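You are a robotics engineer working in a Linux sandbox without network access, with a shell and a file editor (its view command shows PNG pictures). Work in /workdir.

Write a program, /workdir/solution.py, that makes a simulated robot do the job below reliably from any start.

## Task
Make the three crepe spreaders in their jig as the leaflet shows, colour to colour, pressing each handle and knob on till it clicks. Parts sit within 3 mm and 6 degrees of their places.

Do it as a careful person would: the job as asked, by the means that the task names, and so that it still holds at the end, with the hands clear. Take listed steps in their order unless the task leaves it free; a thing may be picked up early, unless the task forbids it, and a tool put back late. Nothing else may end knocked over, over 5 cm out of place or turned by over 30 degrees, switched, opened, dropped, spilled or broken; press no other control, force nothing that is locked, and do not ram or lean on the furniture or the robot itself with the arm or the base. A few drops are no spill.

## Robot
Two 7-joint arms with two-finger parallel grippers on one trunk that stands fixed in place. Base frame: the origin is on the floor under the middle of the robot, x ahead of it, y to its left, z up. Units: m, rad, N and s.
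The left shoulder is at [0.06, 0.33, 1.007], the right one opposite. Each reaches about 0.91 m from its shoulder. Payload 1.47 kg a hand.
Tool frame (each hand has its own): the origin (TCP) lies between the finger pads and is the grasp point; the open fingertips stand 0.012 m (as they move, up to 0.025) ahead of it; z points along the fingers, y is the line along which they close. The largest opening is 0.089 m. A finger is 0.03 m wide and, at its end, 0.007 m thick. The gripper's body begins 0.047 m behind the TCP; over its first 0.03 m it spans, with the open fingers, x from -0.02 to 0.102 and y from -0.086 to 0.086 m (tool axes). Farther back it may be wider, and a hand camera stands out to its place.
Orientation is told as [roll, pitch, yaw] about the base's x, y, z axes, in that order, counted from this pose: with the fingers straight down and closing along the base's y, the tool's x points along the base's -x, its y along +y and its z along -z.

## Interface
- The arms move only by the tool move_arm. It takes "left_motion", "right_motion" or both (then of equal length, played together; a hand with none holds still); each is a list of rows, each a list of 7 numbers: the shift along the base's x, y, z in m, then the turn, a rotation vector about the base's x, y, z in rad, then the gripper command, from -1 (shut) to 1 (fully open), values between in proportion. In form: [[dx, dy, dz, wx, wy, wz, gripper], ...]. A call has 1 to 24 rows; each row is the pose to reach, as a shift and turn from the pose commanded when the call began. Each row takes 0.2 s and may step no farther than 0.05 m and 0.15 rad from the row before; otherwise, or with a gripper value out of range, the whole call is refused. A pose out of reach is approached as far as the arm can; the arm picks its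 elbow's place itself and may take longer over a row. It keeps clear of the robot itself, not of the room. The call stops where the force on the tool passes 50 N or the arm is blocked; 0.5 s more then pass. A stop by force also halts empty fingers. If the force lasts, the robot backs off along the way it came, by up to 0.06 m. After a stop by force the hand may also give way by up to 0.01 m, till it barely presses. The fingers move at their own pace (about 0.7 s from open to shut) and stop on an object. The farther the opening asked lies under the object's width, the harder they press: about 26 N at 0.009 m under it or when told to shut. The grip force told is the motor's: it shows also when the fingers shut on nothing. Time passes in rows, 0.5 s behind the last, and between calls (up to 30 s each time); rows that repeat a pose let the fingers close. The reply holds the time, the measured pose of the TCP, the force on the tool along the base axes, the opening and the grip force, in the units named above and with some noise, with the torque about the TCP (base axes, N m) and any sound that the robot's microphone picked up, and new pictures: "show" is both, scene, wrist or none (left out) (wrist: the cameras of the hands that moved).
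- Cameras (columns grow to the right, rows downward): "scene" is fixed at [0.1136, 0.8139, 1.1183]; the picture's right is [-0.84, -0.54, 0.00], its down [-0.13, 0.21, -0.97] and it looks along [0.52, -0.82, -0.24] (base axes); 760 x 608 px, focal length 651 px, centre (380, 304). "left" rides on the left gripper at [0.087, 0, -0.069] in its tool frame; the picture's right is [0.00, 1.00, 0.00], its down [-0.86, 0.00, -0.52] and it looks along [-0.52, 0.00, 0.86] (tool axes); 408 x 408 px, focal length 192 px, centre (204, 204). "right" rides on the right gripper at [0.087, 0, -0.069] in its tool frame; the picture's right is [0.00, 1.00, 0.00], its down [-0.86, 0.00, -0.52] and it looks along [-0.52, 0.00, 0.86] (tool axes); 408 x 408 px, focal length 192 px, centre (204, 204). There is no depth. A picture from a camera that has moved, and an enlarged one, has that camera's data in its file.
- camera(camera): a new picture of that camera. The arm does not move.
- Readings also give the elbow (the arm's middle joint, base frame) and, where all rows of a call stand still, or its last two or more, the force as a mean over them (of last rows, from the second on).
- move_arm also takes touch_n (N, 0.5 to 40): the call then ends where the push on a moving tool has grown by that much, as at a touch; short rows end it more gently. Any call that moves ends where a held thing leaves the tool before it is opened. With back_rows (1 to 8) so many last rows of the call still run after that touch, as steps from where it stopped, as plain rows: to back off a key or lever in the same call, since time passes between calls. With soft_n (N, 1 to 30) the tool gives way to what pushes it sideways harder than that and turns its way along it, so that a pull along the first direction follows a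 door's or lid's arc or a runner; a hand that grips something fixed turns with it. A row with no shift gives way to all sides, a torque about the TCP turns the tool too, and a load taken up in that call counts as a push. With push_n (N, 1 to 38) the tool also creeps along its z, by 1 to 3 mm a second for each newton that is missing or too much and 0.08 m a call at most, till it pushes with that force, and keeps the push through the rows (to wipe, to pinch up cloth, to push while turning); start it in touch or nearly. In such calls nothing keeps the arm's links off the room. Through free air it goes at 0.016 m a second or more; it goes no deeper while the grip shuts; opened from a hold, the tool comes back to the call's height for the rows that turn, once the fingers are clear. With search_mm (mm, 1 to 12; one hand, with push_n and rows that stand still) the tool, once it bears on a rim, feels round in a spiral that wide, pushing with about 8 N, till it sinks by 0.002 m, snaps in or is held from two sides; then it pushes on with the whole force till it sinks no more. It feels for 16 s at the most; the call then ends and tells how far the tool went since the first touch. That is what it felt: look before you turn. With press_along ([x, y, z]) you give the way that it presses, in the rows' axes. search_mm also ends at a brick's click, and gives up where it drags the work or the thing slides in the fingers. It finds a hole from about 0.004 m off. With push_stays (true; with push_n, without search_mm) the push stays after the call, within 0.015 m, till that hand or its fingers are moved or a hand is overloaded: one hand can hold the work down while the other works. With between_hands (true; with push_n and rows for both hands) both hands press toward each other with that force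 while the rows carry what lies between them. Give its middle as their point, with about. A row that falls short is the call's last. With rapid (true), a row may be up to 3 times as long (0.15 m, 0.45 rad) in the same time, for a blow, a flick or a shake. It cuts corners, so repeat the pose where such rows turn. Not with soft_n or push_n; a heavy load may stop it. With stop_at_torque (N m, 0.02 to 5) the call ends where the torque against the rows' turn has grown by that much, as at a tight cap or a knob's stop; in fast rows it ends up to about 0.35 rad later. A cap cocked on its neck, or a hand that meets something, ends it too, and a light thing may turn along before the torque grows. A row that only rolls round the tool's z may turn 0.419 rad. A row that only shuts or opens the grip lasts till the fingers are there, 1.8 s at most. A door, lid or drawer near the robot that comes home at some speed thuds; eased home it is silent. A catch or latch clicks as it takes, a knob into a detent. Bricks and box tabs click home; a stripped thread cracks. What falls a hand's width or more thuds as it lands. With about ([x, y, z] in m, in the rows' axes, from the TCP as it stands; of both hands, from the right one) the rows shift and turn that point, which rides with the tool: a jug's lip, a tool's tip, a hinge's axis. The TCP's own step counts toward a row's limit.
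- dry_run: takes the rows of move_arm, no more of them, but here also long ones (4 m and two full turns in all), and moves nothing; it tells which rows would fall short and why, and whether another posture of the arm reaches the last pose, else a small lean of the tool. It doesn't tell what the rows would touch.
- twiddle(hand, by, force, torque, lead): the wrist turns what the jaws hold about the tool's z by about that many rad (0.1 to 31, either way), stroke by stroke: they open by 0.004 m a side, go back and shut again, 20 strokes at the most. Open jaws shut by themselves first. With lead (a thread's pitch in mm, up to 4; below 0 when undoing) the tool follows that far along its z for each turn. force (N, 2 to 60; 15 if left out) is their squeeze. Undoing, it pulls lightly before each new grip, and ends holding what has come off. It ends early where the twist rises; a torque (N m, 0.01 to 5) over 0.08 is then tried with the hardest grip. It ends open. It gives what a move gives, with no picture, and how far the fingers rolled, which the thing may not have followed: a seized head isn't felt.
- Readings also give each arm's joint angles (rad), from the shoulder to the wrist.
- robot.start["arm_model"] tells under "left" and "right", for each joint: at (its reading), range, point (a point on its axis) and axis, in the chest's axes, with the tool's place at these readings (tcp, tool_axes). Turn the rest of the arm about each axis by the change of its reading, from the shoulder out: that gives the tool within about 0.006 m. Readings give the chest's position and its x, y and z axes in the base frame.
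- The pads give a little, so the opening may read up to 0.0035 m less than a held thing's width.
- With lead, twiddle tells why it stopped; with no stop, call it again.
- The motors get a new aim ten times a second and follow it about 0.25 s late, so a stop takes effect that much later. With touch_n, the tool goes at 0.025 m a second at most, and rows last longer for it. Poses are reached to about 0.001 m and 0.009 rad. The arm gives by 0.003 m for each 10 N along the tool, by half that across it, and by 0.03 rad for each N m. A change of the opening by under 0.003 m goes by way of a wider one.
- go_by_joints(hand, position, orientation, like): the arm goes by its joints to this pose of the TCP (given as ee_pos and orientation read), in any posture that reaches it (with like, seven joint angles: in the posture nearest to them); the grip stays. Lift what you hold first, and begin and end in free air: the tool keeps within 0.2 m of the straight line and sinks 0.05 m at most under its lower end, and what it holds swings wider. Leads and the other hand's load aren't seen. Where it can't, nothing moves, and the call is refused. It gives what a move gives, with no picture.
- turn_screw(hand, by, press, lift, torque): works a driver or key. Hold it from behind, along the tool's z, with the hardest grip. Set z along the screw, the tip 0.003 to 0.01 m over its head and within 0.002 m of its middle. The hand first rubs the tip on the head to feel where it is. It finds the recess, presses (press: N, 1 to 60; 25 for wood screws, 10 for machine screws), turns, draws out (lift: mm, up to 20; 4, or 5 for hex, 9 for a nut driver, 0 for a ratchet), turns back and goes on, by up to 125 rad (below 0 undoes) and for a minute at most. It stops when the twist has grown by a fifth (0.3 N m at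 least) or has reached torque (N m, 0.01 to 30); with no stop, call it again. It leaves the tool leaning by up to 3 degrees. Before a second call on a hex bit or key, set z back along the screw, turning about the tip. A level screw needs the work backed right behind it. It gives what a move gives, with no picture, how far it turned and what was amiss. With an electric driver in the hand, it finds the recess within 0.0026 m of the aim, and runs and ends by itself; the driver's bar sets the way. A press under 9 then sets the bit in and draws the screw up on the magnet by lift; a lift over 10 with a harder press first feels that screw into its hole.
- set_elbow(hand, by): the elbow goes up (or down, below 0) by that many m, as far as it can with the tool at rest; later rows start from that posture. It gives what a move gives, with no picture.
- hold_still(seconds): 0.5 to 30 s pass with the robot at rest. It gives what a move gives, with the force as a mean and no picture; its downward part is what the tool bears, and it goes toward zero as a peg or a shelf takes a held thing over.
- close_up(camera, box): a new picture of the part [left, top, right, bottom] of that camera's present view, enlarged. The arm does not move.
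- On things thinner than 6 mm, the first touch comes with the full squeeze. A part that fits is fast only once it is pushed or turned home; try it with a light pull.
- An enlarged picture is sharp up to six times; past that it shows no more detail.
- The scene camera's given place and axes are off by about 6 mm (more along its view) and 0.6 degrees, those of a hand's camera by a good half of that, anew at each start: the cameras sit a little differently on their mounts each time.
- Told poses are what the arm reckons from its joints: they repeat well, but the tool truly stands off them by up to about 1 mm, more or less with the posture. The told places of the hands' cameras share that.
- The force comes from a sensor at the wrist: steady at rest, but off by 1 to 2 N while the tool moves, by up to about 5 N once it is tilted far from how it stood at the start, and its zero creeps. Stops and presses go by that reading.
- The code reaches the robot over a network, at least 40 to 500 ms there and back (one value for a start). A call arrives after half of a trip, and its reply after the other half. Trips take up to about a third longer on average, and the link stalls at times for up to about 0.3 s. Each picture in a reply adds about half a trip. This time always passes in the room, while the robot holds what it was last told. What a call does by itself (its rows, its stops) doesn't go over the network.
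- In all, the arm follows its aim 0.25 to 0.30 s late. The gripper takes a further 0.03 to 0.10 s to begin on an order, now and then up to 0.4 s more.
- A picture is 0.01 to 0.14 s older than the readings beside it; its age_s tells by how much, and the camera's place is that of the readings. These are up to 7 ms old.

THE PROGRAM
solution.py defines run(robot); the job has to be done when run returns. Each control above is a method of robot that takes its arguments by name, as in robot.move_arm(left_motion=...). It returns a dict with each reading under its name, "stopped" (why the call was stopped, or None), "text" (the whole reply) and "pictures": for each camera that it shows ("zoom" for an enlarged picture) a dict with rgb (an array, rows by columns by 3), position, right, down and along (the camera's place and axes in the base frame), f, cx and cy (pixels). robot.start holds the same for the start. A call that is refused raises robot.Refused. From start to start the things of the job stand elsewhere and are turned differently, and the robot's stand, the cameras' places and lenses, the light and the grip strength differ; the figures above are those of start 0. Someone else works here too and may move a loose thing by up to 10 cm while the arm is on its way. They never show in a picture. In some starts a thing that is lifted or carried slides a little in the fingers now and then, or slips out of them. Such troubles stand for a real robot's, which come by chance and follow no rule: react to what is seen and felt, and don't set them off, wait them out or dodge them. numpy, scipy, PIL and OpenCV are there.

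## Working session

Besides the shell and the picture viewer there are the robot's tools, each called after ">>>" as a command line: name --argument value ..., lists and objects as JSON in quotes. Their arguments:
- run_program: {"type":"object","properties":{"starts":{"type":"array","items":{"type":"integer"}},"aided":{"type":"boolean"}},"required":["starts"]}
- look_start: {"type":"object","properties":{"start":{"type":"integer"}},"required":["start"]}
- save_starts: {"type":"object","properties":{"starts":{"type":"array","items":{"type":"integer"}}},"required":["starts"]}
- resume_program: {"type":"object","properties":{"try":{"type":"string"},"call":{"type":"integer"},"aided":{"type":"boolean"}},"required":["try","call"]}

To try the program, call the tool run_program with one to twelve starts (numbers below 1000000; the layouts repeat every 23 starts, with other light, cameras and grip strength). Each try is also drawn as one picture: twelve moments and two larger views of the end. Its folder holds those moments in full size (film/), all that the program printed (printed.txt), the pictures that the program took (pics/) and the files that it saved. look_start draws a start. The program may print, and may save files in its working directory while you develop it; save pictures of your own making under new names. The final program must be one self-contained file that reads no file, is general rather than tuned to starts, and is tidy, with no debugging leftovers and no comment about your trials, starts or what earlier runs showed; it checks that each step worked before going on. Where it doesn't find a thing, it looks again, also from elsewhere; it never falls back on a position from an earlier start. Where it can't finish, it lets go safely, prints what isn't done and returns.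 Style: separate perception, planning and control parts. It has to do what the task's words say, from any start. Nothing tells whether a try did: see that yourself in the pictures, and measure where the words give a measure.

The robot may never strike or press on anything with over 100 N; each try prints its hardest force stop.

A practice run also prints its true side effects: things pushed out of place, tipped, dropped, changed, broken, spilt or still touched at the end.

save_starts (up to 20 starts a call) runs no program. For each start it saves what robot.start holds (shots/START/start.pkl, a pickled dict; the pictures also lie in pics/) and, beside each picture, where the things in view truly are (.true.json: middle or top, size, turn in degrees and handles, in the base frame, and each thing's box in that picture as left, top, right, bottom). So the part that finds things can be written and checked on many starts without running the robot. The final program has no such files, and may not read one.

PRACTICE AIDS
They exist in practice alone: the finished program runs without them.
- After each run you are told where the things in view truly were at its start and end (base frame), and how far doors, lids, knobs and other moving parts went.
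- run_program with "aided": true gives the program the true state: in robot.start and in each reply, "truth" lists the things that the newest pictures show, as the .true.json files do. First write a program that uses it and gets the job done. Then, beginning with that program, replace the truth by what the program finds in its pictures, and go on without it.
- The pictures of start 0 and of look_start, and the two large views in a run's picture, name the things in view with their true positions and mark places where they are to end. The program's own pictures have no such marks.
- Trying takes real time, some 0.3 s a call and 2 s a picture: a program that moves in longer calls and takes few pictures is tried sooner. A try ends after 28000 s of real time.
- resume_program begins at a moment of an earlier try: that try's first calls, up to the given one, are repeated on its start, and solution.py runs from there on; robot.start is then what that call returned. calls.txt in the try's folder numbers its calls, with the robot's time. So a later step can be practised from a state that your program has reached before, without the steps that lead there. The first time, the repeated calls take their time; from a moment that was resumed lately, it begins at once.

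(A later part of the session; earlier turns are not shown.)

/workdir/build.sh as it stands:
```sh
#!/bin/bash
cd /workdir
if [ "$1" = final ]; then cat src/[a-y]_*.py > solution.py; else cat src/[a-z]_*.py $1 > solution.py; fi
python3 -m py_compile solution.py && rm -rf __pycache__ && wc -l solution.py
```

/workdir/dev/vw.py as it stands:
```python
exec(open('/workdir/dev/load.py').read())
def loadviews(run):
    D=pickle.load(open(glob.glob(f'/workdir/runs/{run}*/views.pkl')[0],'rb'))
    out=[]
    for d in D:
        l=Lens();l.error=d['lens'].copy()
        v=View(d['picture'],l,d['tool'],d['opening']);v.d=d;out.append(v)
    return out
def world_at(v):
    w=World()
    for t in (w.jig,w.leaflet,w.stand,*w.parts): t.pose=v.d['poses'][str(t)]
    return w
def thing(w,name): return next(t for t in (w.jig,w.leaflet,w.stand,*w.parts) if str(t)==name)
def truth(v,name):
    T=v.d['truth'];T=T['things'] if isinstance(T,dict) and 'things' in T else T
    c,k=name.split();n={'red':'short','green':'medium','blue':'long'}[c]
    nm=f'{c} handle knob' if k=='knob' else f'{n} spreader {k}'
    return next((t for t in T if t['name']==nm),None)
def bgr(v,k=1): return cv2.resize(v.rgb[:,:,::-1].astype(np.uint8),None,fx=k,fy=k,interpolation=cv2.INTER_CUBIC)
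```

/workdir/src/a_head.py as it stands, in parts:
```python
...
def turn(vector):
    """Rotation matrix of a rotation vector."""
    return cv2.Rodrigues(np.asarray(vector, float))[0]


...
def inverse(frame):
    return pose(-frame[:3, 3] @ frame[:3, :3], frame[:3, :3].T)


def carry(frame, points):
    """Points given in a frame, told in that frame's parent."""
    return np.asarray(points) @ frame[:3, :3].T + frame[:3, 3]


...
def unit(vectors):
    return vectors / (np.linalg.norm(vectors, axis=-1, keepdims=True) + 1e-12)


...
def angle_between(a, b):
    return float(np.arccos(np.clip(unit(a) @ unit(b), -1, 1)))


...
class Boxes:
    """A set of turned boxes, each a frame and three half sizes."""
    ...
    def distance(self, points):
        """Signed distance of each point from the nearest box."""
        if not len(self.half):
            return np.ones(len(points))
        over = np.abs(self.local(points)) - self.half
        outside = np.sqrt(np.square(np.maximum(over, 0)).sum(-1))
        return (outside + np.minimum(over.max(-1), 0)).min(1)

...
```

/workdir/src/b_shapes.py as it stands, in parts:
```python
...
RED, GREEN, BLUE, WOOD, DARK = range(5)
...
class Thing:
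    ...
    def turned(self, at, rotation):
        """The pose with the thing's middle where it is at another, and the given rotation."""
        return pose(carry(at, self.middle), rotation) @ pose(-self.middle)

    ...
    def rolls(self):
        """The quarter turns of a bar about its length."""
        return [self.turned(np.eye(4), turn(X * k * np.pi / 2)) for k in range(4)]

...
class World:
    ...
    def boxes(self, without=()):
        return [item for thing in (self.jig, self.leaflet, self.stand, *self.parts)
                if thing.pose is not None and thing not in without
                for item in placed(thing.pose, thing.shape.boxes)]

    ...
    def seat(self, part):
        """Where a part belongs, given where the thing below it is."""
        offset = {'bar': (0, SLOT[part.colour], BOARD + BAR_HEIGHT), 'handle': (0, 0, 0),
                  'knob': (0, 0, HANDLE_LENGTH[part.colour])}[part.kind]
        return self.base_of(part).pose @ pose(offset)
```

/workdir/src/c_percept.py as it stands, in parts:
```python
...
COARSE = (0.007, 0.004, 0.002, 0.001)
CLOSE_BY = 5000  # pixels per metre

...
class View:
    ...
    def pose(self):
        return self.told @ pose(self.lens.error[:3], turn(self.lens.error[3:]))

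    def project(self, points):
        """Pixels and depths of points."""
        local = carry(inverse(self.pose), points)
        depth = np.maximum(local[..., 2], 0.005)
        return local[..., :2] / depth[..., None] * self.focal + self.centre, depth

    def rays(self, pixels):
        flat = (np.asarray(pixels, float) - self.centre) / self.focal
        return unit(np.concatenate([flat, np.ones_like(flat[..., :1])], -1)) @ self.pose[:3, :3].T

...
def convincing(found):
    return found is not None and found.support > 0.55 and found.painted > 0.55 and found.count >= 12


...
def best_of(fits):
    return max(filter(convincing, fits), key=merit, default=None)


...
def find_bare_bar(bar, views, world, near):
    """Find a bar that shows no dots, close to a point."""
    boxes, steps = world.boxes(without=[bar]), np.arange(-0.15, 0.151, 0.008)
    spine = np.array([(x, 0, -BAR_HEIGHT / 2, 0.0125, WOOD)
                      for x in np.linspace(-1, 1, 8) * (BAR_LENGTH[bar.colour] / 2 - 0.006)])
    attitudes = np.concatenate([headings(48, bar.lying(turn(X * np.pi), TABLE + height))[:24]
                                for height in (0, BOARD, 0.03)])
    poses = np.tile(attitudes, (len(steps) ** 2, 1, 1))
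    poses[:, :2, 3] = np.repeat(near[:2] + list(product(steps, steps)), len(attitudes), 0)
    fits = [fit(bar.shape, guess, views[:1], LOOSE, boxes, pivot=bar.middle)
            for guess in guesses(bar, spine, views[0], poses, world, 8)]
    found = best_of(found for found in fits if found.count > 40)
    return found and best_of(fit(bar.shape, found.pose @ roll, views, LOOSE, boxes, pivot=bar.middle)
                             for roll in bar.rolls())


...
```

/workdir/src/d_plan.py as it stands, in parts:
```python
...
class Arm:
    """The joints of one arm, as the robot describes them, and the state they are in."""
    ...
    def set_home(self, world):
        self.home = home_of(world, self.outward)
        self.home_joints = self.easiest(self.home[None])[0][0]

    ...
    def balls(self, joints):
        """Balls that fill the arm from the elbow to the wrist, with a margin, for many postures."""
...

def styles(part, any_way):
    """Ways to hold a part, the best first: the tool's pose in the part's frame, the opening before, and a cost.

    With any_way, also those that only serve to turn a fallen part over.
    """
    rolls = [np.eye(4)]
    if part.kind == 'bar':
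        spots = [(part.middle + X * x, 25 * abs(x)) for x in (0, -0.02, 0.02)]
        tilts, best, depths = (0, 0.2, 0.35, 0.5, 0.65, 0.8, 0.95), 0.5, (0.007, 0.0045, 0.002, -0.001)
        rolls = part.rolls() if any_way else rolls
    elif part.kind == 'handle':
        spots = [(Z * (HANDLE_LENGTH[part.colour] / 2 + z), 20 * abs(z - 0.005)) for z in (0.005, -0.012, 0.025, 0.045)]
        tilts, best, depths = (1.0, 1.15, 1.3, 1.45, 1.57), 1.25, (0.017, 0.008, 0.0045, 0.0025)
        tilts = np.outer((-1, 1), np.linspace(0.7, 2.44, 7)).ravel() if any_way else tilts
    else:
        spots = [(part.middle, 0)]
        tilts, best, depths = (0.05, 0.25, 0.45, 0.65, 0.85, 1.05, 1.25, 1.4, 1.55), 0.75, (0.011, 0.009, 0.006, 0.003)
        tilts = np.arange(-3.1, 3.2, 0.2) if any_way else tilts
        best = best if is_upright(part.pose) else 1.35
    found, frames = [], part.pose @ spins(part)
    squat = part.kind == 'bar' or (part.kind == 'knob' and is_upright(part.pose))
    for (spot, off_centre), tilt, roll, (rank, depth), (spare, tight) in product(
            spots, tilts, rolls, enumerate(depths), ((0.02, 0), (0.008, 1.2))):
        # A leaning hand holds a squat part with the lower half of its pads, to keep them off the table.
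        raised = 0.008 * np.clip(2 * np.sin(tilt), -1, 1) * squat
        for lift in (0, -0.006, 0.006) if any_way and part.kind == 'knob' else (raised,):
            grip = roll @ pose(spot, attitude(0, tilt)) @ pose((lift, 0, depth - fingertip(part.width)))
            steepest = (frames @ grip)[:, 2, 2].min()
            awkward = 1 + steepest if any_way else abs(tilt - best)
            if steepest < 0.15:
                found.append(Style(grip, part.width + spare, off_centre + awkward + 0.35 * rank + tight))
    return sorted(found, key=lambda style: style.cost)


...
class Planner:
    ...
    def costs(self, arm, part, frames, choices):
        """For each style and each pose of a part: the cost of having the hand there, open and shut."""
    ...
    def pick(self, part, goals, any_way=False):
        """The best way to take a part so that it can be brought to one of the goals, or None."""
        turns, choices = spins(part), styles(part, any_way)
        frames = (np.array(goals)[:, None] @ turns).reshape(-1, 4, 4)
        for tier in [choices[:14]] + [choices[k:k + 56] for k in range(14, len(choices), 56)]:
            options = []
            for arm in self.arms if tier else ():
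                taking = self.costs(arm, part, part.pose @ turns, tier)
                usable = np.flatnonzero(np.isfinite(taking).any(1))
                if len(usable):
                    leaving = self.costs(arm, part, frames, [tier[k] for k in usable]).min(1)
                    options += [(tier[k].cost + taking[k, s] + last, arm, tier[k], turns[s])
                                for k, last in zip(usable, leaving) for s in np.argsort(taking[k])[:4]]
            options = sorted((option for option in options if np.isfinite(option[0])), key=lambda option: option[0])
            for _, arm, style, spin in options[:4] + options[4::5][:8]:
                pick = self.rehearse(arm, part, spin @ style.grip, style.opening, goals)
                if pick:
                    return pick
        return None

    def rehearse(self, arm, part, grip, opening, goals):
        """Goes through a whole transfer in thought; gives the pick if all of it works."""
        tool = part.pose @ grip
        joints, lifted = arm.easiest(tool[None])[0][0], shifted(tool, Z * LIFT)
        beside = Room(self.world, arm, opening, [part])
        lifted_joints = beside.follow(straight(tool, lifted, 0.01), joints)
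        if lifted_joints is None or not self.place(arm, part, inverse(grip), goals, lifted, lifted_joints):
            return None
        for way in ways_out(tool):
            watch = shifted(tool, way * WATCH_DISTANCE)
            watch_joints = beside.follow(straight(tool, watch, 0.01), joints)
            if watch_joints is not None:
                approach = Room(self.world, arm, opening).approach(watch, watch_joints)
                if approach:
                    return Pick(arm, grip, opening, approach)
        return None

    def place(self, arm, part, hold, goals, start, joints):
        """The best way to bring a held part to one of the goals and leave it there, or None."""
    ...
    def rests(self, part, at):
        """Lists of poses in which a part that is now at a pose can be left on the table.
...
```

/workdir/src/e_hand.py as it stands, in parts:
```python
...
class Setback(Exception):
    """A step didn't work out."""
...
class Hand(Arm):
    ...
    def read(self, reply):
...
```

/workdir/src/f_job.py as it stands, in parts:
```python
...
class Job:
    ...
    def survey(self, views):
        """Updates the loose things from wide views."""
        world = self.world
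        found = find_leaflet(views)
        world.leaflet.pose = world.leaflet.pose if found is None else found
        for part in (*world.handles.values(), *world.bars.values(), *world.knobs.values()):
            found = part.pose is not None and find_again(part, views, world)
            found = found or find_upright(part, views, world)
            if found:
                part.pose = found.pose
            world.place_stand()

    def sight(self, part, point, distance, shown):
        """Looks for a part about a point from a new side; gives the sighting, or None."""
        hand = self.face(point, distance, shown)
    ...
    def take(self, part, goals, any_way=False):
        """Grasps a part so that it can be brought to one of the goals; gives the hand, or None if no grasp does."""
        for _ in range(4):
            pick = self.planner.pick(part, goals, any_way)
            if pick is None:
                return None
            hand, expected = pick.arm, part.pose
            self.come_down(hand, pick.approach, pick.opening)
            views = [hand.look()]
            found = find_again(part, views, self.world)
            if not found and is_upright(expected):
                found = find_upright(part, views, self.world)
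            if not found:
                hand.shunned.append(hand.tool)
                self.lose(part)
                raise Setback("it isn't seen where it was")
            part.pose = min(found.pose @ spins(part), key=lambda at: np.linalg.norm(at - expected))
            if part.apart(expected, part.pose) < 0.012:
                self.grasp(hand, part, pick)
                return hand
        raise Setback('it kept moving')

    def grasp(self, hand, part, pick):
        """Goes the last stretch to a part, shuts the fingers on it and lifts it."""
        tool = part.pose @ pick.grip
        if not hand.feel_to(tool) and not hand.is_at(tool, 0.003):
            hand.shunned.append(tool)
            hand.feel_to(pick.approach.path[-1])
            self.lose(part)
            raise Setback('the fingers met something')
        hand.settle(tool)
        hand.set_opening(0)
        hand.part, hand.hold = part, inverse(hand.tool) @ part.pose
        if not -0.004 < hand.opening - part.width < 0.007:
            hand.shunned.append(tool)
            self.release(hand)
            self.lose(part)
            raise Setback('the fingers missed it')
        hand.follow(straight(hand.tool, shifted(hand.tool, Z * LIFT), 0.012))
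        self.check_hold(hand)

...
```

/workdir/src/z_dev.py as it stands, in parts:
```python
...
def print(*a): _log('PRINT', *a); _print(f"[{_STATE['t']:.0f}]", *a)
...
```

```bash
cd /workdir && export OMP_NUM_THREADS=1 OPENBLAS_NUM_THREADS=1 && cat dev/load.py dev/pl3.py dev/hk.py dev/res.py dev/seg.sh; grep -n "PICK\|PRINT\|fit_sightings" runs/014_start55/log.txt | head -40
```

```text
import glob,pickle,json,sys,time
for _f in sorted(glob.glob('/workdir/src/[a-y]_*.py')): exec(compile(open(_f).read(),_f,'exec'))
sys.path.insert(0,'/workdir/dev')
from mont import mont
np.set_printoptions(precision=4,suppress=True,linewidth=200)
_s=pickle.load(open('/workdir/shots/0/start.pkl','rb'))
_R0=np.diag([-1.,1,-1])
def tool_of(r,side): return pose(r[side+'_ee_pos'],Rotation.from_euler('xyz',r[side+'_orientation']).as_matrix()@_R0)
def told(p): return pose(p['position'],turn(turn_vector(np.column_stack([p['right'],p['down'],p['along']]))))
_M=inverse(tool_of(_s,'left'))@told(_s['pictures']['left'])
def mkview(p,lens,w=0.0888): return View(p,lens,told(p)@inverse(_M),w)
def draw(view,items,k=2,boxes=(),reach=.001):
    im=cv2.resize(view.rgb[:,:,::-1].astype(np.uint8),None,fx=k,fy=k,interpolation=cv2.INTER_CUBIC)
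    for shape,at in items:
        e=trace(shape,at,view,reach,Boxes(view.gripper+list(boxes)))
        if e is None: continue
        px=view.project(carry(at,e.points))[0];g=e.found&(np.abs(misfit(e,at))<0.6+0.0005*e.scale)
        for p,o in zip(px,g): cv2.circle(im,tuple(int(round(x)) for x in (p+.5)*k-.5),1,(255,255,0) if o else (255,0,255),-1)
    return im
def fs(f): return 'None' if f is None else f"p={f.pose[:3,3]} z={f.pose[:3,2].round(3)} yaw={np.degrees(heading_of(f.pose[:3,0])):.1f} sup={f.support:.2f} pnt={f.painted:.2f} n={f.count} e={f.error:.3f}"
import sys
__name__='x'
exec(open('/workdir/dev/lay.py').read())
JY={0:-.074,1:-.074,2:-.025,3:.077,4:.026,5:.08,6:-.074,7:.026,8:.075,9:.026,10:.075,11:.026,12:.127,13:.08,14:.026,15:-.074,16:-.074,17:.125,18:.026,19:.026,20:-.074,21:.077,22:.026}
kind,seed,count=sys.argv[1],int(sys.argv[2]),int(sys.argv[3]);where=sys.argv[4] if len(sys.argv)>4 else 'any'
def setup(n):
    s=pickle.load(open(f'/workdir/shots/{n}/start.pkl','rb'));w=world_of(n)
    w.jig.pose=pose((.64,JY[n],TABLE));w.leaflet.pose=pose((.792,JY[n]+.366,TABLE))
    arms=[Arm(s,a) for a in('left','right')]
    for a in arms: a.set_home(w); a.tool,a.joints=a.home,a.home_joints
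    return w,Planner(w,arms)
def drop(w,part,rng):
    for _ in range(5000):
        a=part.pose[:2,3];b=w.seat(part)[:2,3]
        xy=b+rng.uniform(-1,1,2)*(.1,.1) if where=='jig' else a+(b-a)*rng.uniform(0,1)+rng.normal(0,.04,2)
        R={'knob':[turn(Y*1.571),turn(Y*1.571),turn(Y*2.6),np.eye(3),turn(Y*3.14)][rng.choice(5,p=[.3,.3,.25,.1,.05])],'handle':turn(Y*1.571),'bar':turn(X*1.571*rng.choice([0,1,3,2],p=[.2,.3,.3,.2]))}[kind]
        B=Boxes(w.boxes([part]));best=None;yaw=rng.uniform(0,6.28)
        for h in (0,.012,.026,.032):
            at=pose((*xy,0),turn(Z*yaw))@part.lying(R,TABLE+h);c=carry(at,part.shape.balls[:,:3])
            if (B.distance(c)-part.shape.balls[:,3]).min()>-.0005:
                if h<.02 or kind!='knob': return at
                break
def settle(part,at):
    R=at[:3,:3]
    if kind=='knob' and is_upright(at): R=np.eye(3)
    if kind=='bar':
        k=max(((i,s) for i in (1,2) for s in (1,-1)),key=lambda t:t[1]*R[2,t[0]]);u=k[1]*R[:,k[0]]
        R=turn(unit(np.cross(u,Z))*angle_between(u,Z))@R
    return pose((*carry(at,part.middle)[:2],0))@part.lying(R,TABLE)
def st(part): c=carry(part.pose,part.middle);return f"({c[0]:.3f},{c[1]-JY[n]:.3f},{c[2]:.3f} t{np.degrees(angle_between(part.pose[:3,2],Z)):.0f} h{heading_of(part.pose[:3,0 if kind=='bar' else 2]):.1f})"
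for it in range(seed,seed+count):
    rng=np.random.default_rng(it);n=int(rng.integers(23));w,P=setup(n)
    part=getattr(w,kind+'s')[int(rng.integers(3))]
    for p in w.parts[:w.parts.index(part)]: p.pose=w.seat(p)
    part.pose=drop(w,part,rng);t=time.time();out=[];ok=False
    for step in range(5):
        out.append(st(part))
        p=P.pick(part,[w.seat(part)])
        if p: ok=True;out.append(f'-> {p.arm.side[0]}+{(p.opening-part.width)*1000:.0f} d{(p.grip[:3,2]@(p.grip[:3,3]-part.middle)+fingertip(part.width))*1000:.0f} tau{angle_between(p.grip[:3,2],-Z):.2f}');break
        true=part.pose;p=next(filter(None,(P.pick(part,g,True) for g in P.rests(part,part.pose))),None)
        if p is None and kind=='knob':
            part.pose=part.turned(part.pose,np.eye(3));p=P.pick(part,next(P.rests(part,part.pose)),True);out.append('ball')
        if p is None: break
        tool=part.pose@p.grip;hold=inverse(tool)@true;up=shifted(tool,Z*LIFT);q=p.arm.solve(up[None],p.arm.easiest(tool[None])[0],10)[0][0]
        pl=next(filter(None,(P.place(p.arm,part,hold,g,up,q) for g in P.rests(part,up@hold))),None)
        if pl is None: out.append('noplace');break
        out.append(f'{p.arm.side[0]}+{(p.opening-part.width)*1000:.0f} d{(p.grip[:3,2]@(p.grip[:3,3]-part.middle)+fingertip(part.width))*1000:.0f} t{np.degrees(angle_between(pl.goal[:3,2],Z)):.0f}')
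        part.pose=settle(part,pl.goal@pl.spin)
    print(it,n,part,'OK' if ok else 'FAIL',*out,f'{time.time()-t:.0f}s',flush=True)
exec(open('/workdir/dev/vw.py').read())
# hk.py RUN...: replay held-knob zooms
rows=[]
for run in sys.argv[1:]:
    V=loadviews(run)
    for i,v in enumerate(V):
        if 'knob' not in v.d['part'] or v.focal<250 or V[i-1].focal>250: continue
        w=world_at(v);p=thing(w,v.d['part']);t=truth(v,v.d['part'])
        if t is None: continue
        g=v.tool@v.d['hold'];gt=np.degrees(angle_between(g[:3,2],Z))
        if abs(gt-t['tilt'])>25: continue
        f=find_held(p,[v],g,w.boxes([p]))
        e=lambda at:((carry(at,p.middle)-t['centre'])*1000).round(1)
        if f: rows.append((f.support,f.error,*e(f.pose),np.degrees(angle_between(f.pose[:3,2],Z))-t['tilt']))
        if not f or f.error>.3 or abs(rows[-1][-1])>6 or np.abs(e(f.pose)).max()>3:
            print(run,i,p,'guess',e(g),'fit',f and (e(f.pose),f.pose[:3,2].round(2),round(f.support,2),round(f.error,2)),'tilt',t['tilt'])
rows=np.array(rows);print(len(rows));print(np.percentile(rows,[0,5,50,95,100],axis=0).round(2))
# res.py RUN CALL [script.py]: builds solution.py that restores the job's state at that call
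import sys,pickle,re,subprocess,numpy as np,glob
run,call=sys.argv[1],int(sys.argv[2])
log=open(f'/workdir/runs/{run}/log.txt').read()
t=float(re.search(r'\[\s*([\d.]+)\]\s+#%d '%call,log).group(1))
D=pickle.load(open(f'/workdir/runs/{run}/views.pkl','rb'))
d=next((x for x in D if x['t']>=t),D[-1])
lens={x['side']:x['lens'].tolist() for x in D}
poses={k:None if v is None else v.tolist() for k,v in d['poses'].items()}
held=(d['side'],d['part'],d['hold'].tolist()) if d['part']!='None' and d['t']==t else None
s=f'''
_POSES={poses!r}
_LENS={lens!r}
_HELD={held!r}
def _restore(self):
    w=self.world
    for t in (w.jig,w.leaflet,w.stand,*w.parts): t.pose=None if _POSES[str(t)] is None else np.array(_POSES[str(t)])
    for p in w.parts:
        b=w.base_of(p)
        if p.pose is not None and b.pose is not None and p.apart(p.pose,w.seat(p))<0.005: p.fitted=p.clicked=True
    for h in self.hands:
        h.set_home(w);h.lens.error=np.array(_LENS[h.side]);h.asked=h.opening
        if _HELD and _HELD[0]==h.side:
            h.part=next(p for p in w.parts if str(p)==_HELD[1]);h.hold=np.array(_HELD[2]);h.asked=0;h.part.fitted=False
    for p in w.parts:
        if p.pose is None: p.last_seen=min((h.tool[:3,3] for h in self.hands),key=lambda x:np.linalg.norm(x-w.jig.pose[:3,3]))
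    _log('RESTORED',[str(p) for p in w.parts if not p.fitted])
    if _HELD: self.free_hands()
Job.get_ready=_restore
'''
if len(sys.argv)>3: s+=open(sys.argv[3]).read()
open('/tmp/extra.py','w').write(s)
subprocess.run('cd /workdir; ./build.sh /tmp/extra.py',shell=True)
print('t',t,'view t',d['t'],'held',held and held[:2],'unknown',[k for k,v in poses.items() if v is None])
#!/bin/bash
# seg.sh RUN t0 t1 [width]
awk -v a=$2 -v b=$3 '{t=substr($0,2,6)+0} t>=a && t<=b' /workdir/runs/$1/log.txt | sed -e 's/array(//g; s/  */ /g; s/{.show.: .wrist.}/LOOK/; s/the force on the tool changed.*/touch/; s/stopped in row//; s/(\(left\|right\) hand)//' | cut -c1-${4:-200}
130:[ 185.3] PICK red bar ('left', array([-1.48,  0.5 ]), array([ 0.0029, -0.    ,  0.0112]), 0.042, array([-0.44,  0.72,  0.44,  0.89,  0.21,  1.59, -1.58])) (1.2s)
141:[ 231.8] PRINT red bar: the fingers missed it
155:[ 252.5]  fit_sightings red bar (array([0.7965, 0.4146, 0.7498]), array([-0.003, -0.008,  1.   ]))  TRUE c=[0.797, 0.414, 0.75] tilt=0
156:[ 252.5] PICK red bar None (0.4s)
158:[ 252.5] PICK red bar None (0.6s)
159:[ 252.5] PICK red bar None (0.5s)
160:[ 252.5] PICK red bar None (0.5s)
161:[ 252.5] PICK red bar None (0.6s)
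162:[ 252.5] PRINT red bar: no grasp was found
176:[ 278.6]  fit_sightings red bar (array([0.797 , 0.4144, 0.7501]), array([-0.019, -0.016,  1.   ]))  TRUE c=[0.797, 0.414, 0.75] tilt=0
177:[ 278.6] PICK red bar None (0.5s)
179:[ 278.6] PICK red bar None (1.2s)
180:[ 278.6] PICK red bar None (0.8s)
181:[ 278.6] PICK red bar None (0.7s)
182:[ 278.6] PICK red bar None (0.7s)
183:[ 278.6] PRINT red bar: no grasp was found
197:[ 304.8]  fit_sightings red bar (array([0.797 , 0.4143, 0.7503]), array([-0.009, -0.004,  1.   ]))  TRUE c=[0.797, 0.414, 0.75] tilt=0
198:[ 304.8] PICK red bar None (0.4s)
200:[ 304.8] PICK red bar None (0.5s)
201:[ 304.8] PICK red bar None (0.5s)
202:[ 304.8] PICK red bar None (0.6s)
203:[ 304.8] PICK red bar None (0.5s)
204:[ 304.8] PRINT red bar: no grasp was found
218:[ 329.9]  fit_sightings red bar (array([0.7969, 0.4144, 0.7505]), array([-0.017, -0.005,  1.   ]))  TRUE c=[0.797, 0.414, 0.75] tilt=0
219:[ 329.9] PICK red bar None (0.5s)
221:[ 329.9] PICK red bar None (0.7s)
222:[ 329.9] PICK red bar None (0.7s)
223:[ 329.9] PICK red bar None (0.7s)
224:[ 329.9] PICK red bar None (0.7s)
225:[ 329.9] PRINT red bar: no grasp was found
228:[ 329.9] PICK green bar ('right', array([0.63, 0.5 ]), array([ 0.0029, -0.    ,  0.0112]), 0.042, array([ 1.81, -0.2 , -0.88,  2.08, -0.43,  0.73,  0.53])) (0.4s)
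258:[ 376.2] PICK blue bar ('left', array([-0.15,  0.5 ]), array([-0.0029,  0.    ,  0.0112]), 0.042, array([-0.47, -0.22,  0.49,  2.17,  0.26,  0.69, -0.28])) (0.4s)
299:[ 441.4]  fit_sightings red bar (array([0.7967, 0.4144, 0.7506]), array([-0.   ,  0.001,  1.   ]))  TRUE c=[0.797, 0.414, 0.75] tilt=0
300:[ 441.4] PICK red bar None (0.4s)
302:[ 441.4] PICK red bar None (0.6s)
303:[ 441.4] PICK red bar None (0.7s)
304:[ 441.4] PICK red bar None (2.2s)
305:[ 441.4] PICK red bar None (1.3s)
306:[ 441.4] PRINT red bar: no grasp was found
320:[ 467.4]  fit_sightings red bar (array([0.7969, 0.4144, 0.7503]), array([-0.014, -0.007,  1.   ]))  TRUE c=[0.797, 0.414, 0.75] tilt=0
```

```bash
cd /workdir && export OMP_NUM_THREADS=1 OPENBLAS_NUM_THREADS=1 && dev/seg.sh 014_start55 170 256 220; cat dev/vw.py; cat dev/sh.py
```

```text
[ 171.8] #69 l 8 [ 30.5 -0.5 -129.1] p=[0.6307, 0.0114, 0.9305] w=0.0889 F=[0.3, 0.2, 0.4] 
[ 173.0] #70 l 1 [0. 0. 0.] LOOK p=[0.6307, 0.0113, 0.9309] w=0.0889 F=[0.1, 0.3, 0.2] 
[ 176.2] #72 l 7 [-30.7 0. 129.1] p=[0.5997, 0.0114, 1.0603] w=0.0889 F=[0.1, 0.2, 0.7] 
[ 181.0] #73 l J p=[0.6556, 0.1693, 1.0599] w=0.0889 F=[1.5, -0.2, -0.9] q=[-0.72 0.78 0.98 1.37 0.54 1.33 -1.73] 
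[ 184.1] #74 l 11 [ 0.1 0.1 -216.7] p=[0.6557, 0.1691, 0.8432] w=0.0889 F=[1.2, -0.1, -1.0] q=[-0.65 1.07 0.84 1.49 0.47 1.09 -2.02] 
[ 185.3] #75 l 1 [0. 0. 0.] LOOK p=[0.6557, 0.1692, 0.8434] w=0.0889 F=[1.2, -0.2, -0.8] 
[ 185.3] calibrate [12, 13, 14, 15, 16, 1, 3, 5] [-0.616 0.0812 0.6895 0.024 0.2611 -6.6591] [0.6399 0.026 0.7396] 0.0001
[ 185.3] leaflet ([0.83 , 0.349, 0.74 ]), -0.015)
[ 185.3] find_again red handle v[1, 2, 3, 4, 5, 6, 7, 8, 9, 10, 11, 12, 13, 14, 15, 16] None TRUE c=[0.755, -0.26, 0.821] tilt=0 (0.4s)
[ 185.3] find_upright red handle v[1, 2, 3, 4, 5, 6, 7, 8, 9, 10, 11, 12, 13, 14, 15, 16] p=[ 0.7543 -0.2601 0.761 ] z=[-0.001 0.006 1. ] yaw=-1.4 sup=0.81 pnt=0.75 n=267 e=0.47 TRUE c=[0.755, -0.26, 0.821] tilt=0 err=[-
[ 185.3] find_again green handle v[1, 2, 3, 4, 5, 6, 7, 8, 9, 10, 11, 12, 13, 14, 15, 16] None TRUE c=[0.701, -0.176, 0.831] tilt=0 (0.8s)
[ 185.3] find_upright green handle v[1, 2, 3, 4, 5, 6, 7, 8, 9, 10, 11, 12, 13, 14, 15, 16] p=[ 0.7007 -0.1757 0.7611] z=[0. 0.003 1. ] yaw=9.6 sup=0.77 pnt=0.77 n=652 e=0.47 TRUE c=[0.701, -0.176, 0.831] tilt=0 err=[-0.
[ 185.3] find_again blue handle v[1, 2, 3, 4, 5, 6, 7, 8, 9, 10, 11, 12, 13, 14, 15, 16] None TRUE c=[0.728, -0.218, 0.841] tilt=0 (0.7s)
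[ 185.3] find_upright blue handle v[1, 2, 3, 4, 5, 6, 7, 8, 9, 10, 11, 12, 13, 14, 15, 16] p=[ 0.7278 -0.2175 0.761 ] z=[-0.002 0.003 1. ] yaw=-11.8 sup=0.86 pnt=0.89 n=399 e=0.43 TRUE c=[0.728, -0.218, 0.841] tilt=0 err
[ 185.3] find_again red bar v[1, 2, 3, 4, 5, 6, 7, 8, 9, 10, 11, 12, 13, 14, 15, 16] p=[0.7343 0.3505 0.76 ] z=[ 0. -0.001 1. ] yaw=95.0 sup=0.85 pnt=0.81 n=628 e=0.46 TRUE c=[0.734, 0.35, 0.75] tilt=0 err=[0.3 0.5 0. ] 
[ 185.3] find_upright green bar v[1, 2, 3, 4, 5, 6, 7, 8, 9, 10, 11, 12, 13, 14, 15, 16] p=[0.4254 0.0772 0.7601] z=[-0.003 -0.003 1. ] yaw=-144.1 sup=0.96 pnt=0.96 n=1567 e=0.41 TRUE c=[0.425, 0.076, 0.75] tilt=0 err=[0
[ 185.3] find_again blue bar v[1, 2, 3, 4, 5, 6, 7, 8, 9, 10, 11, 12, 13, 14, 15, 16] p=[0.5866 0.2965 0.7604] z=[ 0.003 -0. 1. ] yaw=-8.8 sup=0.89 pnt=0.89 n=966 e=0.45 TRUE c=[0.587, 0.296, 0.75] tilt=0 err=[-0.5 0.5 0
[ 185.3] find_again red knob v[1, 2, 3, 4, 5, 6, 7, 8, 9, 10, 11, 12, 13, 14, 15, 16] None TRUE c=[0.494, -0.43, 0.755] tilt=0 (0.3s)
[ 185.3] find_upright red knob v[1, 2, 3, 4, 5, 6, 7, 8, 9, 10, 11, 12, 13, 14, 15, 16] p=[ 0.4931 -0.4287 0.7398] z=[0. 0. 1.] yaw=0.0 sup=0.85 pnt=0.85 n=52 e=0.47 TRUE c=[0.494, -0.43, 0.755] tilt=0 err=[-0.9 1.3 -0.7
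[ 185.3] find_again green knob v[1, 2, 3, 4, 5, 6, 7, 8, 9, 10, 11, 12, 13, 14, 15, 16] p=[ 0.4887 -0.1364 0.7397] z=[-0. 0. 1.] yaw=-3.2 sup=0.89 pnt=0.89 n=219 e=0.42 TRUE c=[0.489, -0.138, 0.755] tilt=0 err=[-0.3 1.6 
[ 185.3] find_again blue knob v[1, 2, 3, 4, 5, 6, 7, 8, 9, 10, 11, 12, 13, 14, 15, 16] p=[0.798 0.0623 0.7394] z=[-0. 0. 1.] yaw=5.1 sup=0.93 pnt=0.92 n=311 e=0.39 TRUE c=[0.799, 0.062, 0.755] tilt=0 err=[-1. 0.3 -1.1] (
[ 185.3] FIT_PART red bar
[ 185.3] PICK red bar ('left', [-1.48, 0.5 ]), [ 0.0029, -0. , 0.0112]), 0.042, [-0.44, 0.72, 0.44, 0.89, 0.21, 1.59, -1.58])) (1.2s)
[ 216.2] #77 l 10 [ 0. 0. 216.6] p=[0.656, 0.1691, 1.0598] w=0.0889 F=[1.1, -0.1, -0.6] q=[-0.72 0.78 0.98 1.38 0.55 1.32 -1.74] 
[ 218.0] #78 l J p=[0.7004, 0.3535, 1.0598] w=0.0889 F=[0.8, -0.3, -0.8] q=[-0.44 0.72 0.45 0.88 0.21 1.6 -1.57] 
[ 221.3] #79 l 12 [ 33.6 -0.2 -223.5] p=[0.7332, 0.3528, 0.8362] w=0.0421 F=[0.6, -0.3, -0.5] q=[-0.43 0.94 0.41 1.15 0.18 1.15 -1.74] 
[ 222.4] #80 l 1 [0. 0. 0.] LOOK p=[0.7333, 0.353, 0.8367] w=0.0421 F=[0.5, -0.4, -0.4] 
[ 222.4] find_again red bar v[17] p=[0.7344 0.35 0.7595] z=[ 0. -0.001 1. ] yaw=95.1 sup=1.00 pnt=0.99 n=170 e=0.21 TRUE c=[0.734, 0.35, 0.75] tilt=0 err=[ 0.4 0. -0.5] (0.0s)
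[ 226.3] #81 l 14 [ 0.8 -0.1 -65.9] {'touch_n': 6} p=[0.7341, 0.3528, 0.7704] w=0.0421 F=[0.6, 0.4, -0.1] q=[-0.42 1.04 0.4 1.16 0.18 1.05 -1.78] 
[ 228.1] #82 l 2 [0. 0. 0.] p=[0.7341, 0.3527, 0.7706] w=0.0 F=[0.6, 0.3, -0.2] 
[ 228.1] RELEASE
[ 229.7] #83 l 2 [0. 0. 0.] p=[0.7341, 0.3527, 0.7706] w=0.0421 F=[0.7, 0.5, -0.3] 
[ 231.8] #84 l 6 [ 0. 0. 65.] p=[0.7344, 0.3532, 0.8352] w=0.0421 F=[0.6, -0.1, -1.0] 
[ 231.8] PRINT red bar: the fingers missed it
[ 231.8] FREE_HANDS
[ 231.8] FIT_PART red bar
[ 231.8] FIND red bar
[ 235.6] #86 l 11 [-34.4 0. 224.8] p=[0.6998, 0.3526, 1.0599] w=0.0421 F=[0.5, -0.5, -0.3] q=[-0.44 0.72 0.45 0.88 0.2 1.59 -1.57] 
[ 238.5] #87 l J p=[0.6299, 0.3475, 1.0602] w=0.0421 F=[0.2, 0.1, -0.3] q=[-0.13 -0.1 0.1 2.17 0.03 0.43 -0.03] 
[ 240.8] #88 l 7 [ -0.2 -0.6 -102.9] p=[0.629, 0.3458, 0.9572] w=0.0889 F=[0.3, 0.0, 0.3] 
[ 241.9] #89 l 1 [0. 0. 0.] LOOK p=[0.6291, 0.3459, 0.9574] w=0.0889 F=[0.4, 0.0, 0.4] 
[ 241.9] find_anyhow red bar v[18] p=[0.7964 0.4144 0.7606] z=[0.006 0.037 0.999] yaw=96.6 sup=0.99 pnt=0.99 n=128 e=0.27 TRUE c=[0.797, 0.414, 0.75] tilt=0 err=[-0.7 0. 0.6] (1.5s)
[ 246.3] #91 l 6 [ 0. 0. 102.6] p=[0.6296, 0.3463, 1.0598] w=0.0889 F=[0.1, -0.4, 0.2] 
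[ 248.5] #92 l J p=[0.7001, 0.4044, 1.059] w=0.0889 F=[0.3, -0.3, 0.1] q=[-0.05 0.51 -0.07 1.13 -0.01 1.37 0.3 ] 
[ 251.4] #93 l 10 [ 74.8 0.2 -175.9] p=[0.7751, 0.4047, 0.8839] w=0.0889 F=[0.4, 0.3, 0.0] q=[-0.06 0.87 -0.06 1.03 0. 1.09 0.32] 
[ 252.5] #94 l 1 [0. 0. 0.] LOOK p=[0.775, 0.4047, 0.8843] w=0.0889 F=[0.3, 0.2, -0.2] 
[ 252.5] find_anyhow red bar v[19] p=[0.7962 0.4144 0.759 ] z=[-0.01 -0.02 1. ] yaw=-82.5 sup=0.97 pnt=0.99 n=153 e=0.21 TRUE c=[0.797, 0.414, 0.75] tilt=0 err=[-0.7 0.6 -1. ] (1.5s)
[ 252.5] fit_sightings red bar ([0.7965, 0.4146, 0.7498]), [-0.003, -0.008, 1. ])) TRUE c=[0.797, 0.414, 0.75] tilt=0
[ 252.5] PICK red bar None (0.4s)
[ 252.5] REARRANGE red bar
[ 252.5] PICK red bar None (0.6s)
[ 252.5] PICK red bar None (0.5s)
[ 252.5] PICK red bar None (0.5s)
[ 252.5] PICK red bar None (0.6s)
[ 252.5] PRINT red bar: no grasp was found
[ 252.5] FREE_HANDS
[ 252.5] FIT_PART red bar
[ 252.5] FIND red bar
exec(open('/workdir/dev/load.py').read())
def loadviews(run):
    D=pickle.load(open(glob.glob(f'/workdir/runs/{run}*/views.pkl')[0],'rb'))
    out=[]
    for d in D:
        l=Lens();l.error=d['lens'].copy()
        v=View(d['picture'],l,d['tool'],d['opening']);v.d=d;out.append(v)
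    return out
def world_at(v):
    w=World()
    for t in (w.jig,w.leaflet,w.stand,*w.parts): t.pose=v.d['poses'][str(t)]
    return w
def thing(w,name): return next(t for t in (w.jig,w.leaflet,w.stand,*w.parts) if str(t)==name)
def truth(v,name):
    T=v.d['truth'];T=T['things'] if isinstance(T,dict) and 'things' in T else T
    c,k=name.split();n={'red':'short','green':'medium','blue':'long'}[c]
    nm=f'{c} handle knob' if k=='knob' else f'{n} spreader {k}'
    return next((t for t in T if t['name']==nm),None)
def bgr(v,k=1): return cv2.resize(v.rgb[:,:,::-1].astype(np.uint8),None,fx=k,fy=k,interpolation=cv2.INTER_CUBIC)
exec(open('/workdir/dev/vw.py').read())
# sh.py RUN out k i j k ...   (views with model overlay of the world at that time when index has suffix o)
V=loadviews(sys.argv[1]);k=float(sys.argv[2]);ims=[]
for a in sys.argv[3:]:
    v=V[int(a.rstrip('o'))];w=world_at(v)
    kk=k*408/v.rgb.shape[0]
    im=draw(v,[(t.shape,t.pose) for t in w.parts if t.pose is not None],kk) if a.endswith('o') else bgr(v,kk)
    cv2.putText(im,a,(5,20),0,.7,(0,255,255),2);ims.append(im)
n=max(1,int(1700//ims[0].shape[1]));S=ims[0].shape
ims=[cv2.resize(i,S[1::-1]) for i in ims]
n=min(n,len(ims))
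while len(ims)%n: ims.append(np.zeros_like(ims[0]))
cv2.imwrite('/tmp/sh.png',np.vstack([np.hstack(ims[i:i+n]) for i in range(0,len(ims),n)]))
```

```bash
cd /workdir && export OMP_NUM_THREADS=1 OPENBLAS_NUM_THREADS=1 && python3 - <<'E'
import re
def sub(f,a,b):
    s=open(f).read(); assert s.count(a)==1,(f,a,s.count(a)); open(f,'w').write(s.replace(a,b))
sub('src/c_percept.py','CLOSE_BY = 5000','CLOSE_BY = 7000')
sub('src/c_percept.py','''    found = best_of(found for found in fits if found.count > 40)
''','''    found = min((found for found in fits if convincing(found) and found.count > 40),
                key=lambda found: found.error, default=None)
''')
sub('src/f_job.py','''        if not found:
            raise Setback("it isn't seen in the fingers")
        part.pose, hand.hold = found.pose, inverse(hand.tool) @ found.pose
        return views[0]
''','''        if found:
            part.pose, hand.hold = found.pose, inverse(hand.tool) @ found.pose
        elif part.kind != 'knob' or abs(hand.opening - part.width) > 0.004:
            raise Setback("it isn't seen in the fingers")
        return views[0]
''')
sub('src/f_job.py','hand.part, hand.hold = part, inverse(hand.tool) @ part.pose\n','hand.part, hand.hold = part, hold_of(part, inverse(part.pose) @ hand.tool)\n')
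sub('src/d_plan.py','''def styles(part, any_way):''','''def hold_of(part, grip):
    """A part's pose in the tool frame once the fingers are shut: the pads turn a bar's faces flat to them."""
    hold = inverse(grip)
    if part.kind != 'bar':
        return hold
    face = max((side * hold[:3, k] for k in (1, 2) for side in (-1, 1)), key=lambda normal: normal[1])
    return part.turned(hold, turn(unit(np.cross(face, Y)) * angle_between(face, Y)) @ hold[:3, :3])


def styles(part, any_way):''')
sub('src/d_plan.py','''    rolls = [np.eye(4)]
    if part.kind == 'bar':
''','''    rolls = [(np.eye(4), 0)]
    if part.kind == 'bar':
''')
sub('src/d_plan.py','''        rolls = part.rolls() if any_way else rolls
''','''        rolls = [(part.turned(roll, roll[:3, :3] @ turn(X * lean)), 14 * abs(lean))
                 for roll in part.rolls()[:4 if any_way else 1] for lean in (0, -0.2, 0.2, -0.4, 0.4)]
''')
sub('src/d_plan.py','''    for (spot, off_centre), tilt, roll, (rank, depth), (spare, tight) in product(''','''    for (spot, off_centre), tilt, (roll, askew), (rank, depth), (spare, tight) in product(''')
sub('src/d_plan.py','off_centre + awkward + 0.35 * rank + tight))','off_centre + askew + awkward + 0.35 * rank + tight))')
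sub('src/d_plan.py','''                    leaving = self.costs(arm, part, frames, [tier[k] for k in usable]).min(1)
''','''                    held = [tier[k]._replace(grip=inverse(hold_of(part, tier[k].grip))) for k in usable]
                    leaving = self.costs(arm, part, frames, held).min(1)
''')
sub('src/d_plan.py','self.place(arm, part, inverse(grip), goals, lifted, lifted_joints)','self.place(arm, part, hold_of(part, grip), goals, lifted, lifted_joints)')
E
cat > /tmp/t1.py <<'E'
exec(open('/workdir/dev/vw.py').read())
V=loadviews('014_start55');v=V[20];w=world_at(v)
arms=[Arm(_s,a) for a in('left','right')]
for a in arms: a.set_home(w); a.tool,a.joints=a.home,a.home_joints
P=Planner(w,arms);part=w.bars[RED]
for x in (0.78,0.797,0.805,0.812):
  for yaw in (1.686,1.57,1.2):
    part.pose=pose((x,0.4144,0.76),turn(Z*yaw));t=time.time()
    if Boxes(w.boxes([part])).distance(carry(part.pose,part.shape.balls[:,:3])).min()<.005: continue
    p=P.pick(part,[w.seat(part)]);m='direct'
    if p is None: p=next(filter(None,(P.pick(part,g,True) for g in P.rests(part,part.pose))),None);m='re'
    T=p and part.pose@p.grip
    print(x,yaw,m,p and (p.arm.side,T[:3,3],T[:3,2].round(2),T[2,1].round(2),p.opening),round(time.time()-t,1))
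E
python3 /tmp/t1.py; python3 dev/hk.py $(ls runs | grep -E "^01[34]") | tail -8
```

```text
0.78 1.686 direct ('left', array([0.7757, 0.4125, 0.7722]), array([ 0.17,  0.22, -0.96]), np.float64(0.2), 0.041999999999999996) 0.9
0.78 1.57 direct ('left', array([0.7755, 0.413 , 0.7722]), array([ 0.19,  0.2 , -0.96]), np.float64(0.2), 0.041999999999999996) 9.7
0.78 1.2 direct ('left', array([0.779 , 0.4117, 0.7712]), array([ 0.17,  0.45, -0.88]), np.float64(0.0), 0.041999999999999996) 0.4
0.797 1.686 direct ('left', array([0.7924, 0.4152, 0.7722]), array([ 0.22, -0.17, -0.96]), np.float64(-0.2), 0.041999999999999996) 0.8
0.797 1.57 direct ('left', array([0.7925, 0.413 , 0.7722]), array([ 0.19,  0.2 , -0.96]), np.float64(0.2), 0.041999999999999996) 0.8
0.797 1.2 direct ('left', array([0.796 , 0.4117, 0.7712]), array([ 0.17,  0.45, -0.88]), np.float64(0.0), 0.041999999999999996) 0.4
0.805 1.686 direct ('left', array([0.8004, 0.4152, 0.7722]), array([ 0.22, -0.17, -0.96]), np.float64(-0.2), 0.041999999999999996) 0.7
0.805 1.57 direct ('left', array([0.8005, 0.413 , 0.7722]), array([ 0.19,  0.2 , -0.96]), np.float64(0.2), 0.041999999999999996) 0.8
0.812 1.57 direct ('left', array([0.8069, 0.4125, 0.7751]), array([ 0.19,  0.2 , -0.96]), np.float64(0.2), 0.03) 1.0
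014_start54 61 green knob guess [-0.2 -0.5 -0.3] fit (array([-0.8,  1.3, -2. ]), array([-0., -0.,  1.]), np.float64(0.73), np.float64(0.43)) tilt 0
014_start54 69 blue knob guess [-0.5  0.3  0.2] fit (array([-0.2,  0.4, -0.9]), array([-0.01,  0.02,  1.  ]), np.float64(0.7), np.float64(0.36)) tilt 0
141
[[ 0.56  0.08 -1.8  -2.7  -3.   -7.41]
 [ 0.59  0.12 -1.1  -1.7  -2.3  -1.85]
 [ 0.88  0.25  0.1   0.3  -1.1   0.02]
 [ 1.    0.47  2.3   1.8   0.3   1.35]
 [ 1.    0.55  2.6   2.3   2.6  21.61]]
```

```bash
cd /workdir && export OMP_NUM_THREADS=1 OPENBLAS_NUM_THREADS=1 && sed -i 's/CLOSE_BY = 7000/CLOSE_BY = 6000/' src/c_percept.py && python3 dev/hk.py $(ls runs | grep -E "^01[34]") | tail -12 | cut -c1-200; cat > /tmp/t2.py <<'E'
exec(open('/workdir/dev/vw.py').read())
import os
H=[];L=[]
for run in sorted(os.listdir('/workdir/runs')):
    if not run.startswith(('013','014')): continue
    V=loadviews(run)
    for i,v in enumerate(V):
        if v.focal<250: continue
        if 'knob' in v.d['part'] and V[i-1].focal<250:
            w=world_at(v);p=thing(w,v.d['part']);c=carry(v.tool@v.d['hold'],p.middle);H.append(v.focal/v.project(c)[1])
        elif v.d['part']=='None':
            L.append(v.focal/((v.pose[2,3]-0.755)/-v.rays(v.size/2.)[2]))
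print(np.percentile(H,[0,5,50,100]),np.percentile(L,[0,50,95,100]))
E
python3 /tmp/t2.py
```

```text
014_start51 126 green knob guess [ 1.5  1.2 -2.2] fit (array([ 2.6,  0.5, -1. ]), array([ 1.  ,  0.  , -0.01]), np.float64(0.95), np.float64(0.22)) tilt 97
014_start51 144 green knob guess [-2.7  0.1 -3.4] fit (array([-0.2, -0.7, -0.1]), array([ 1.,  0., -0.]), np.float64(0.95), np.float64(0.22)) tilt 97
158
[[ 0.87  0.04 -2.4  -2.7  -2.9  -6.88]
 [ 0.91  0.05 -1.41 -1.62 -2.12 -1.76]
 [ 0.99  0.12  0.    0.15 -0.9  -0.02]
 [ 1.    0.22  2.02  1.82  0.13  1.01]
 [ 1.    0.3   2.6   2.3   0.5   1.4 ]]
[6795.1867 6813.0417 6877.1761 6941.4522] [2738.218  4363.5201 5417.1728 5593.9442]
```

```bash
cd /workdir && ./build.sh
```

```text
2031 solution.py
```

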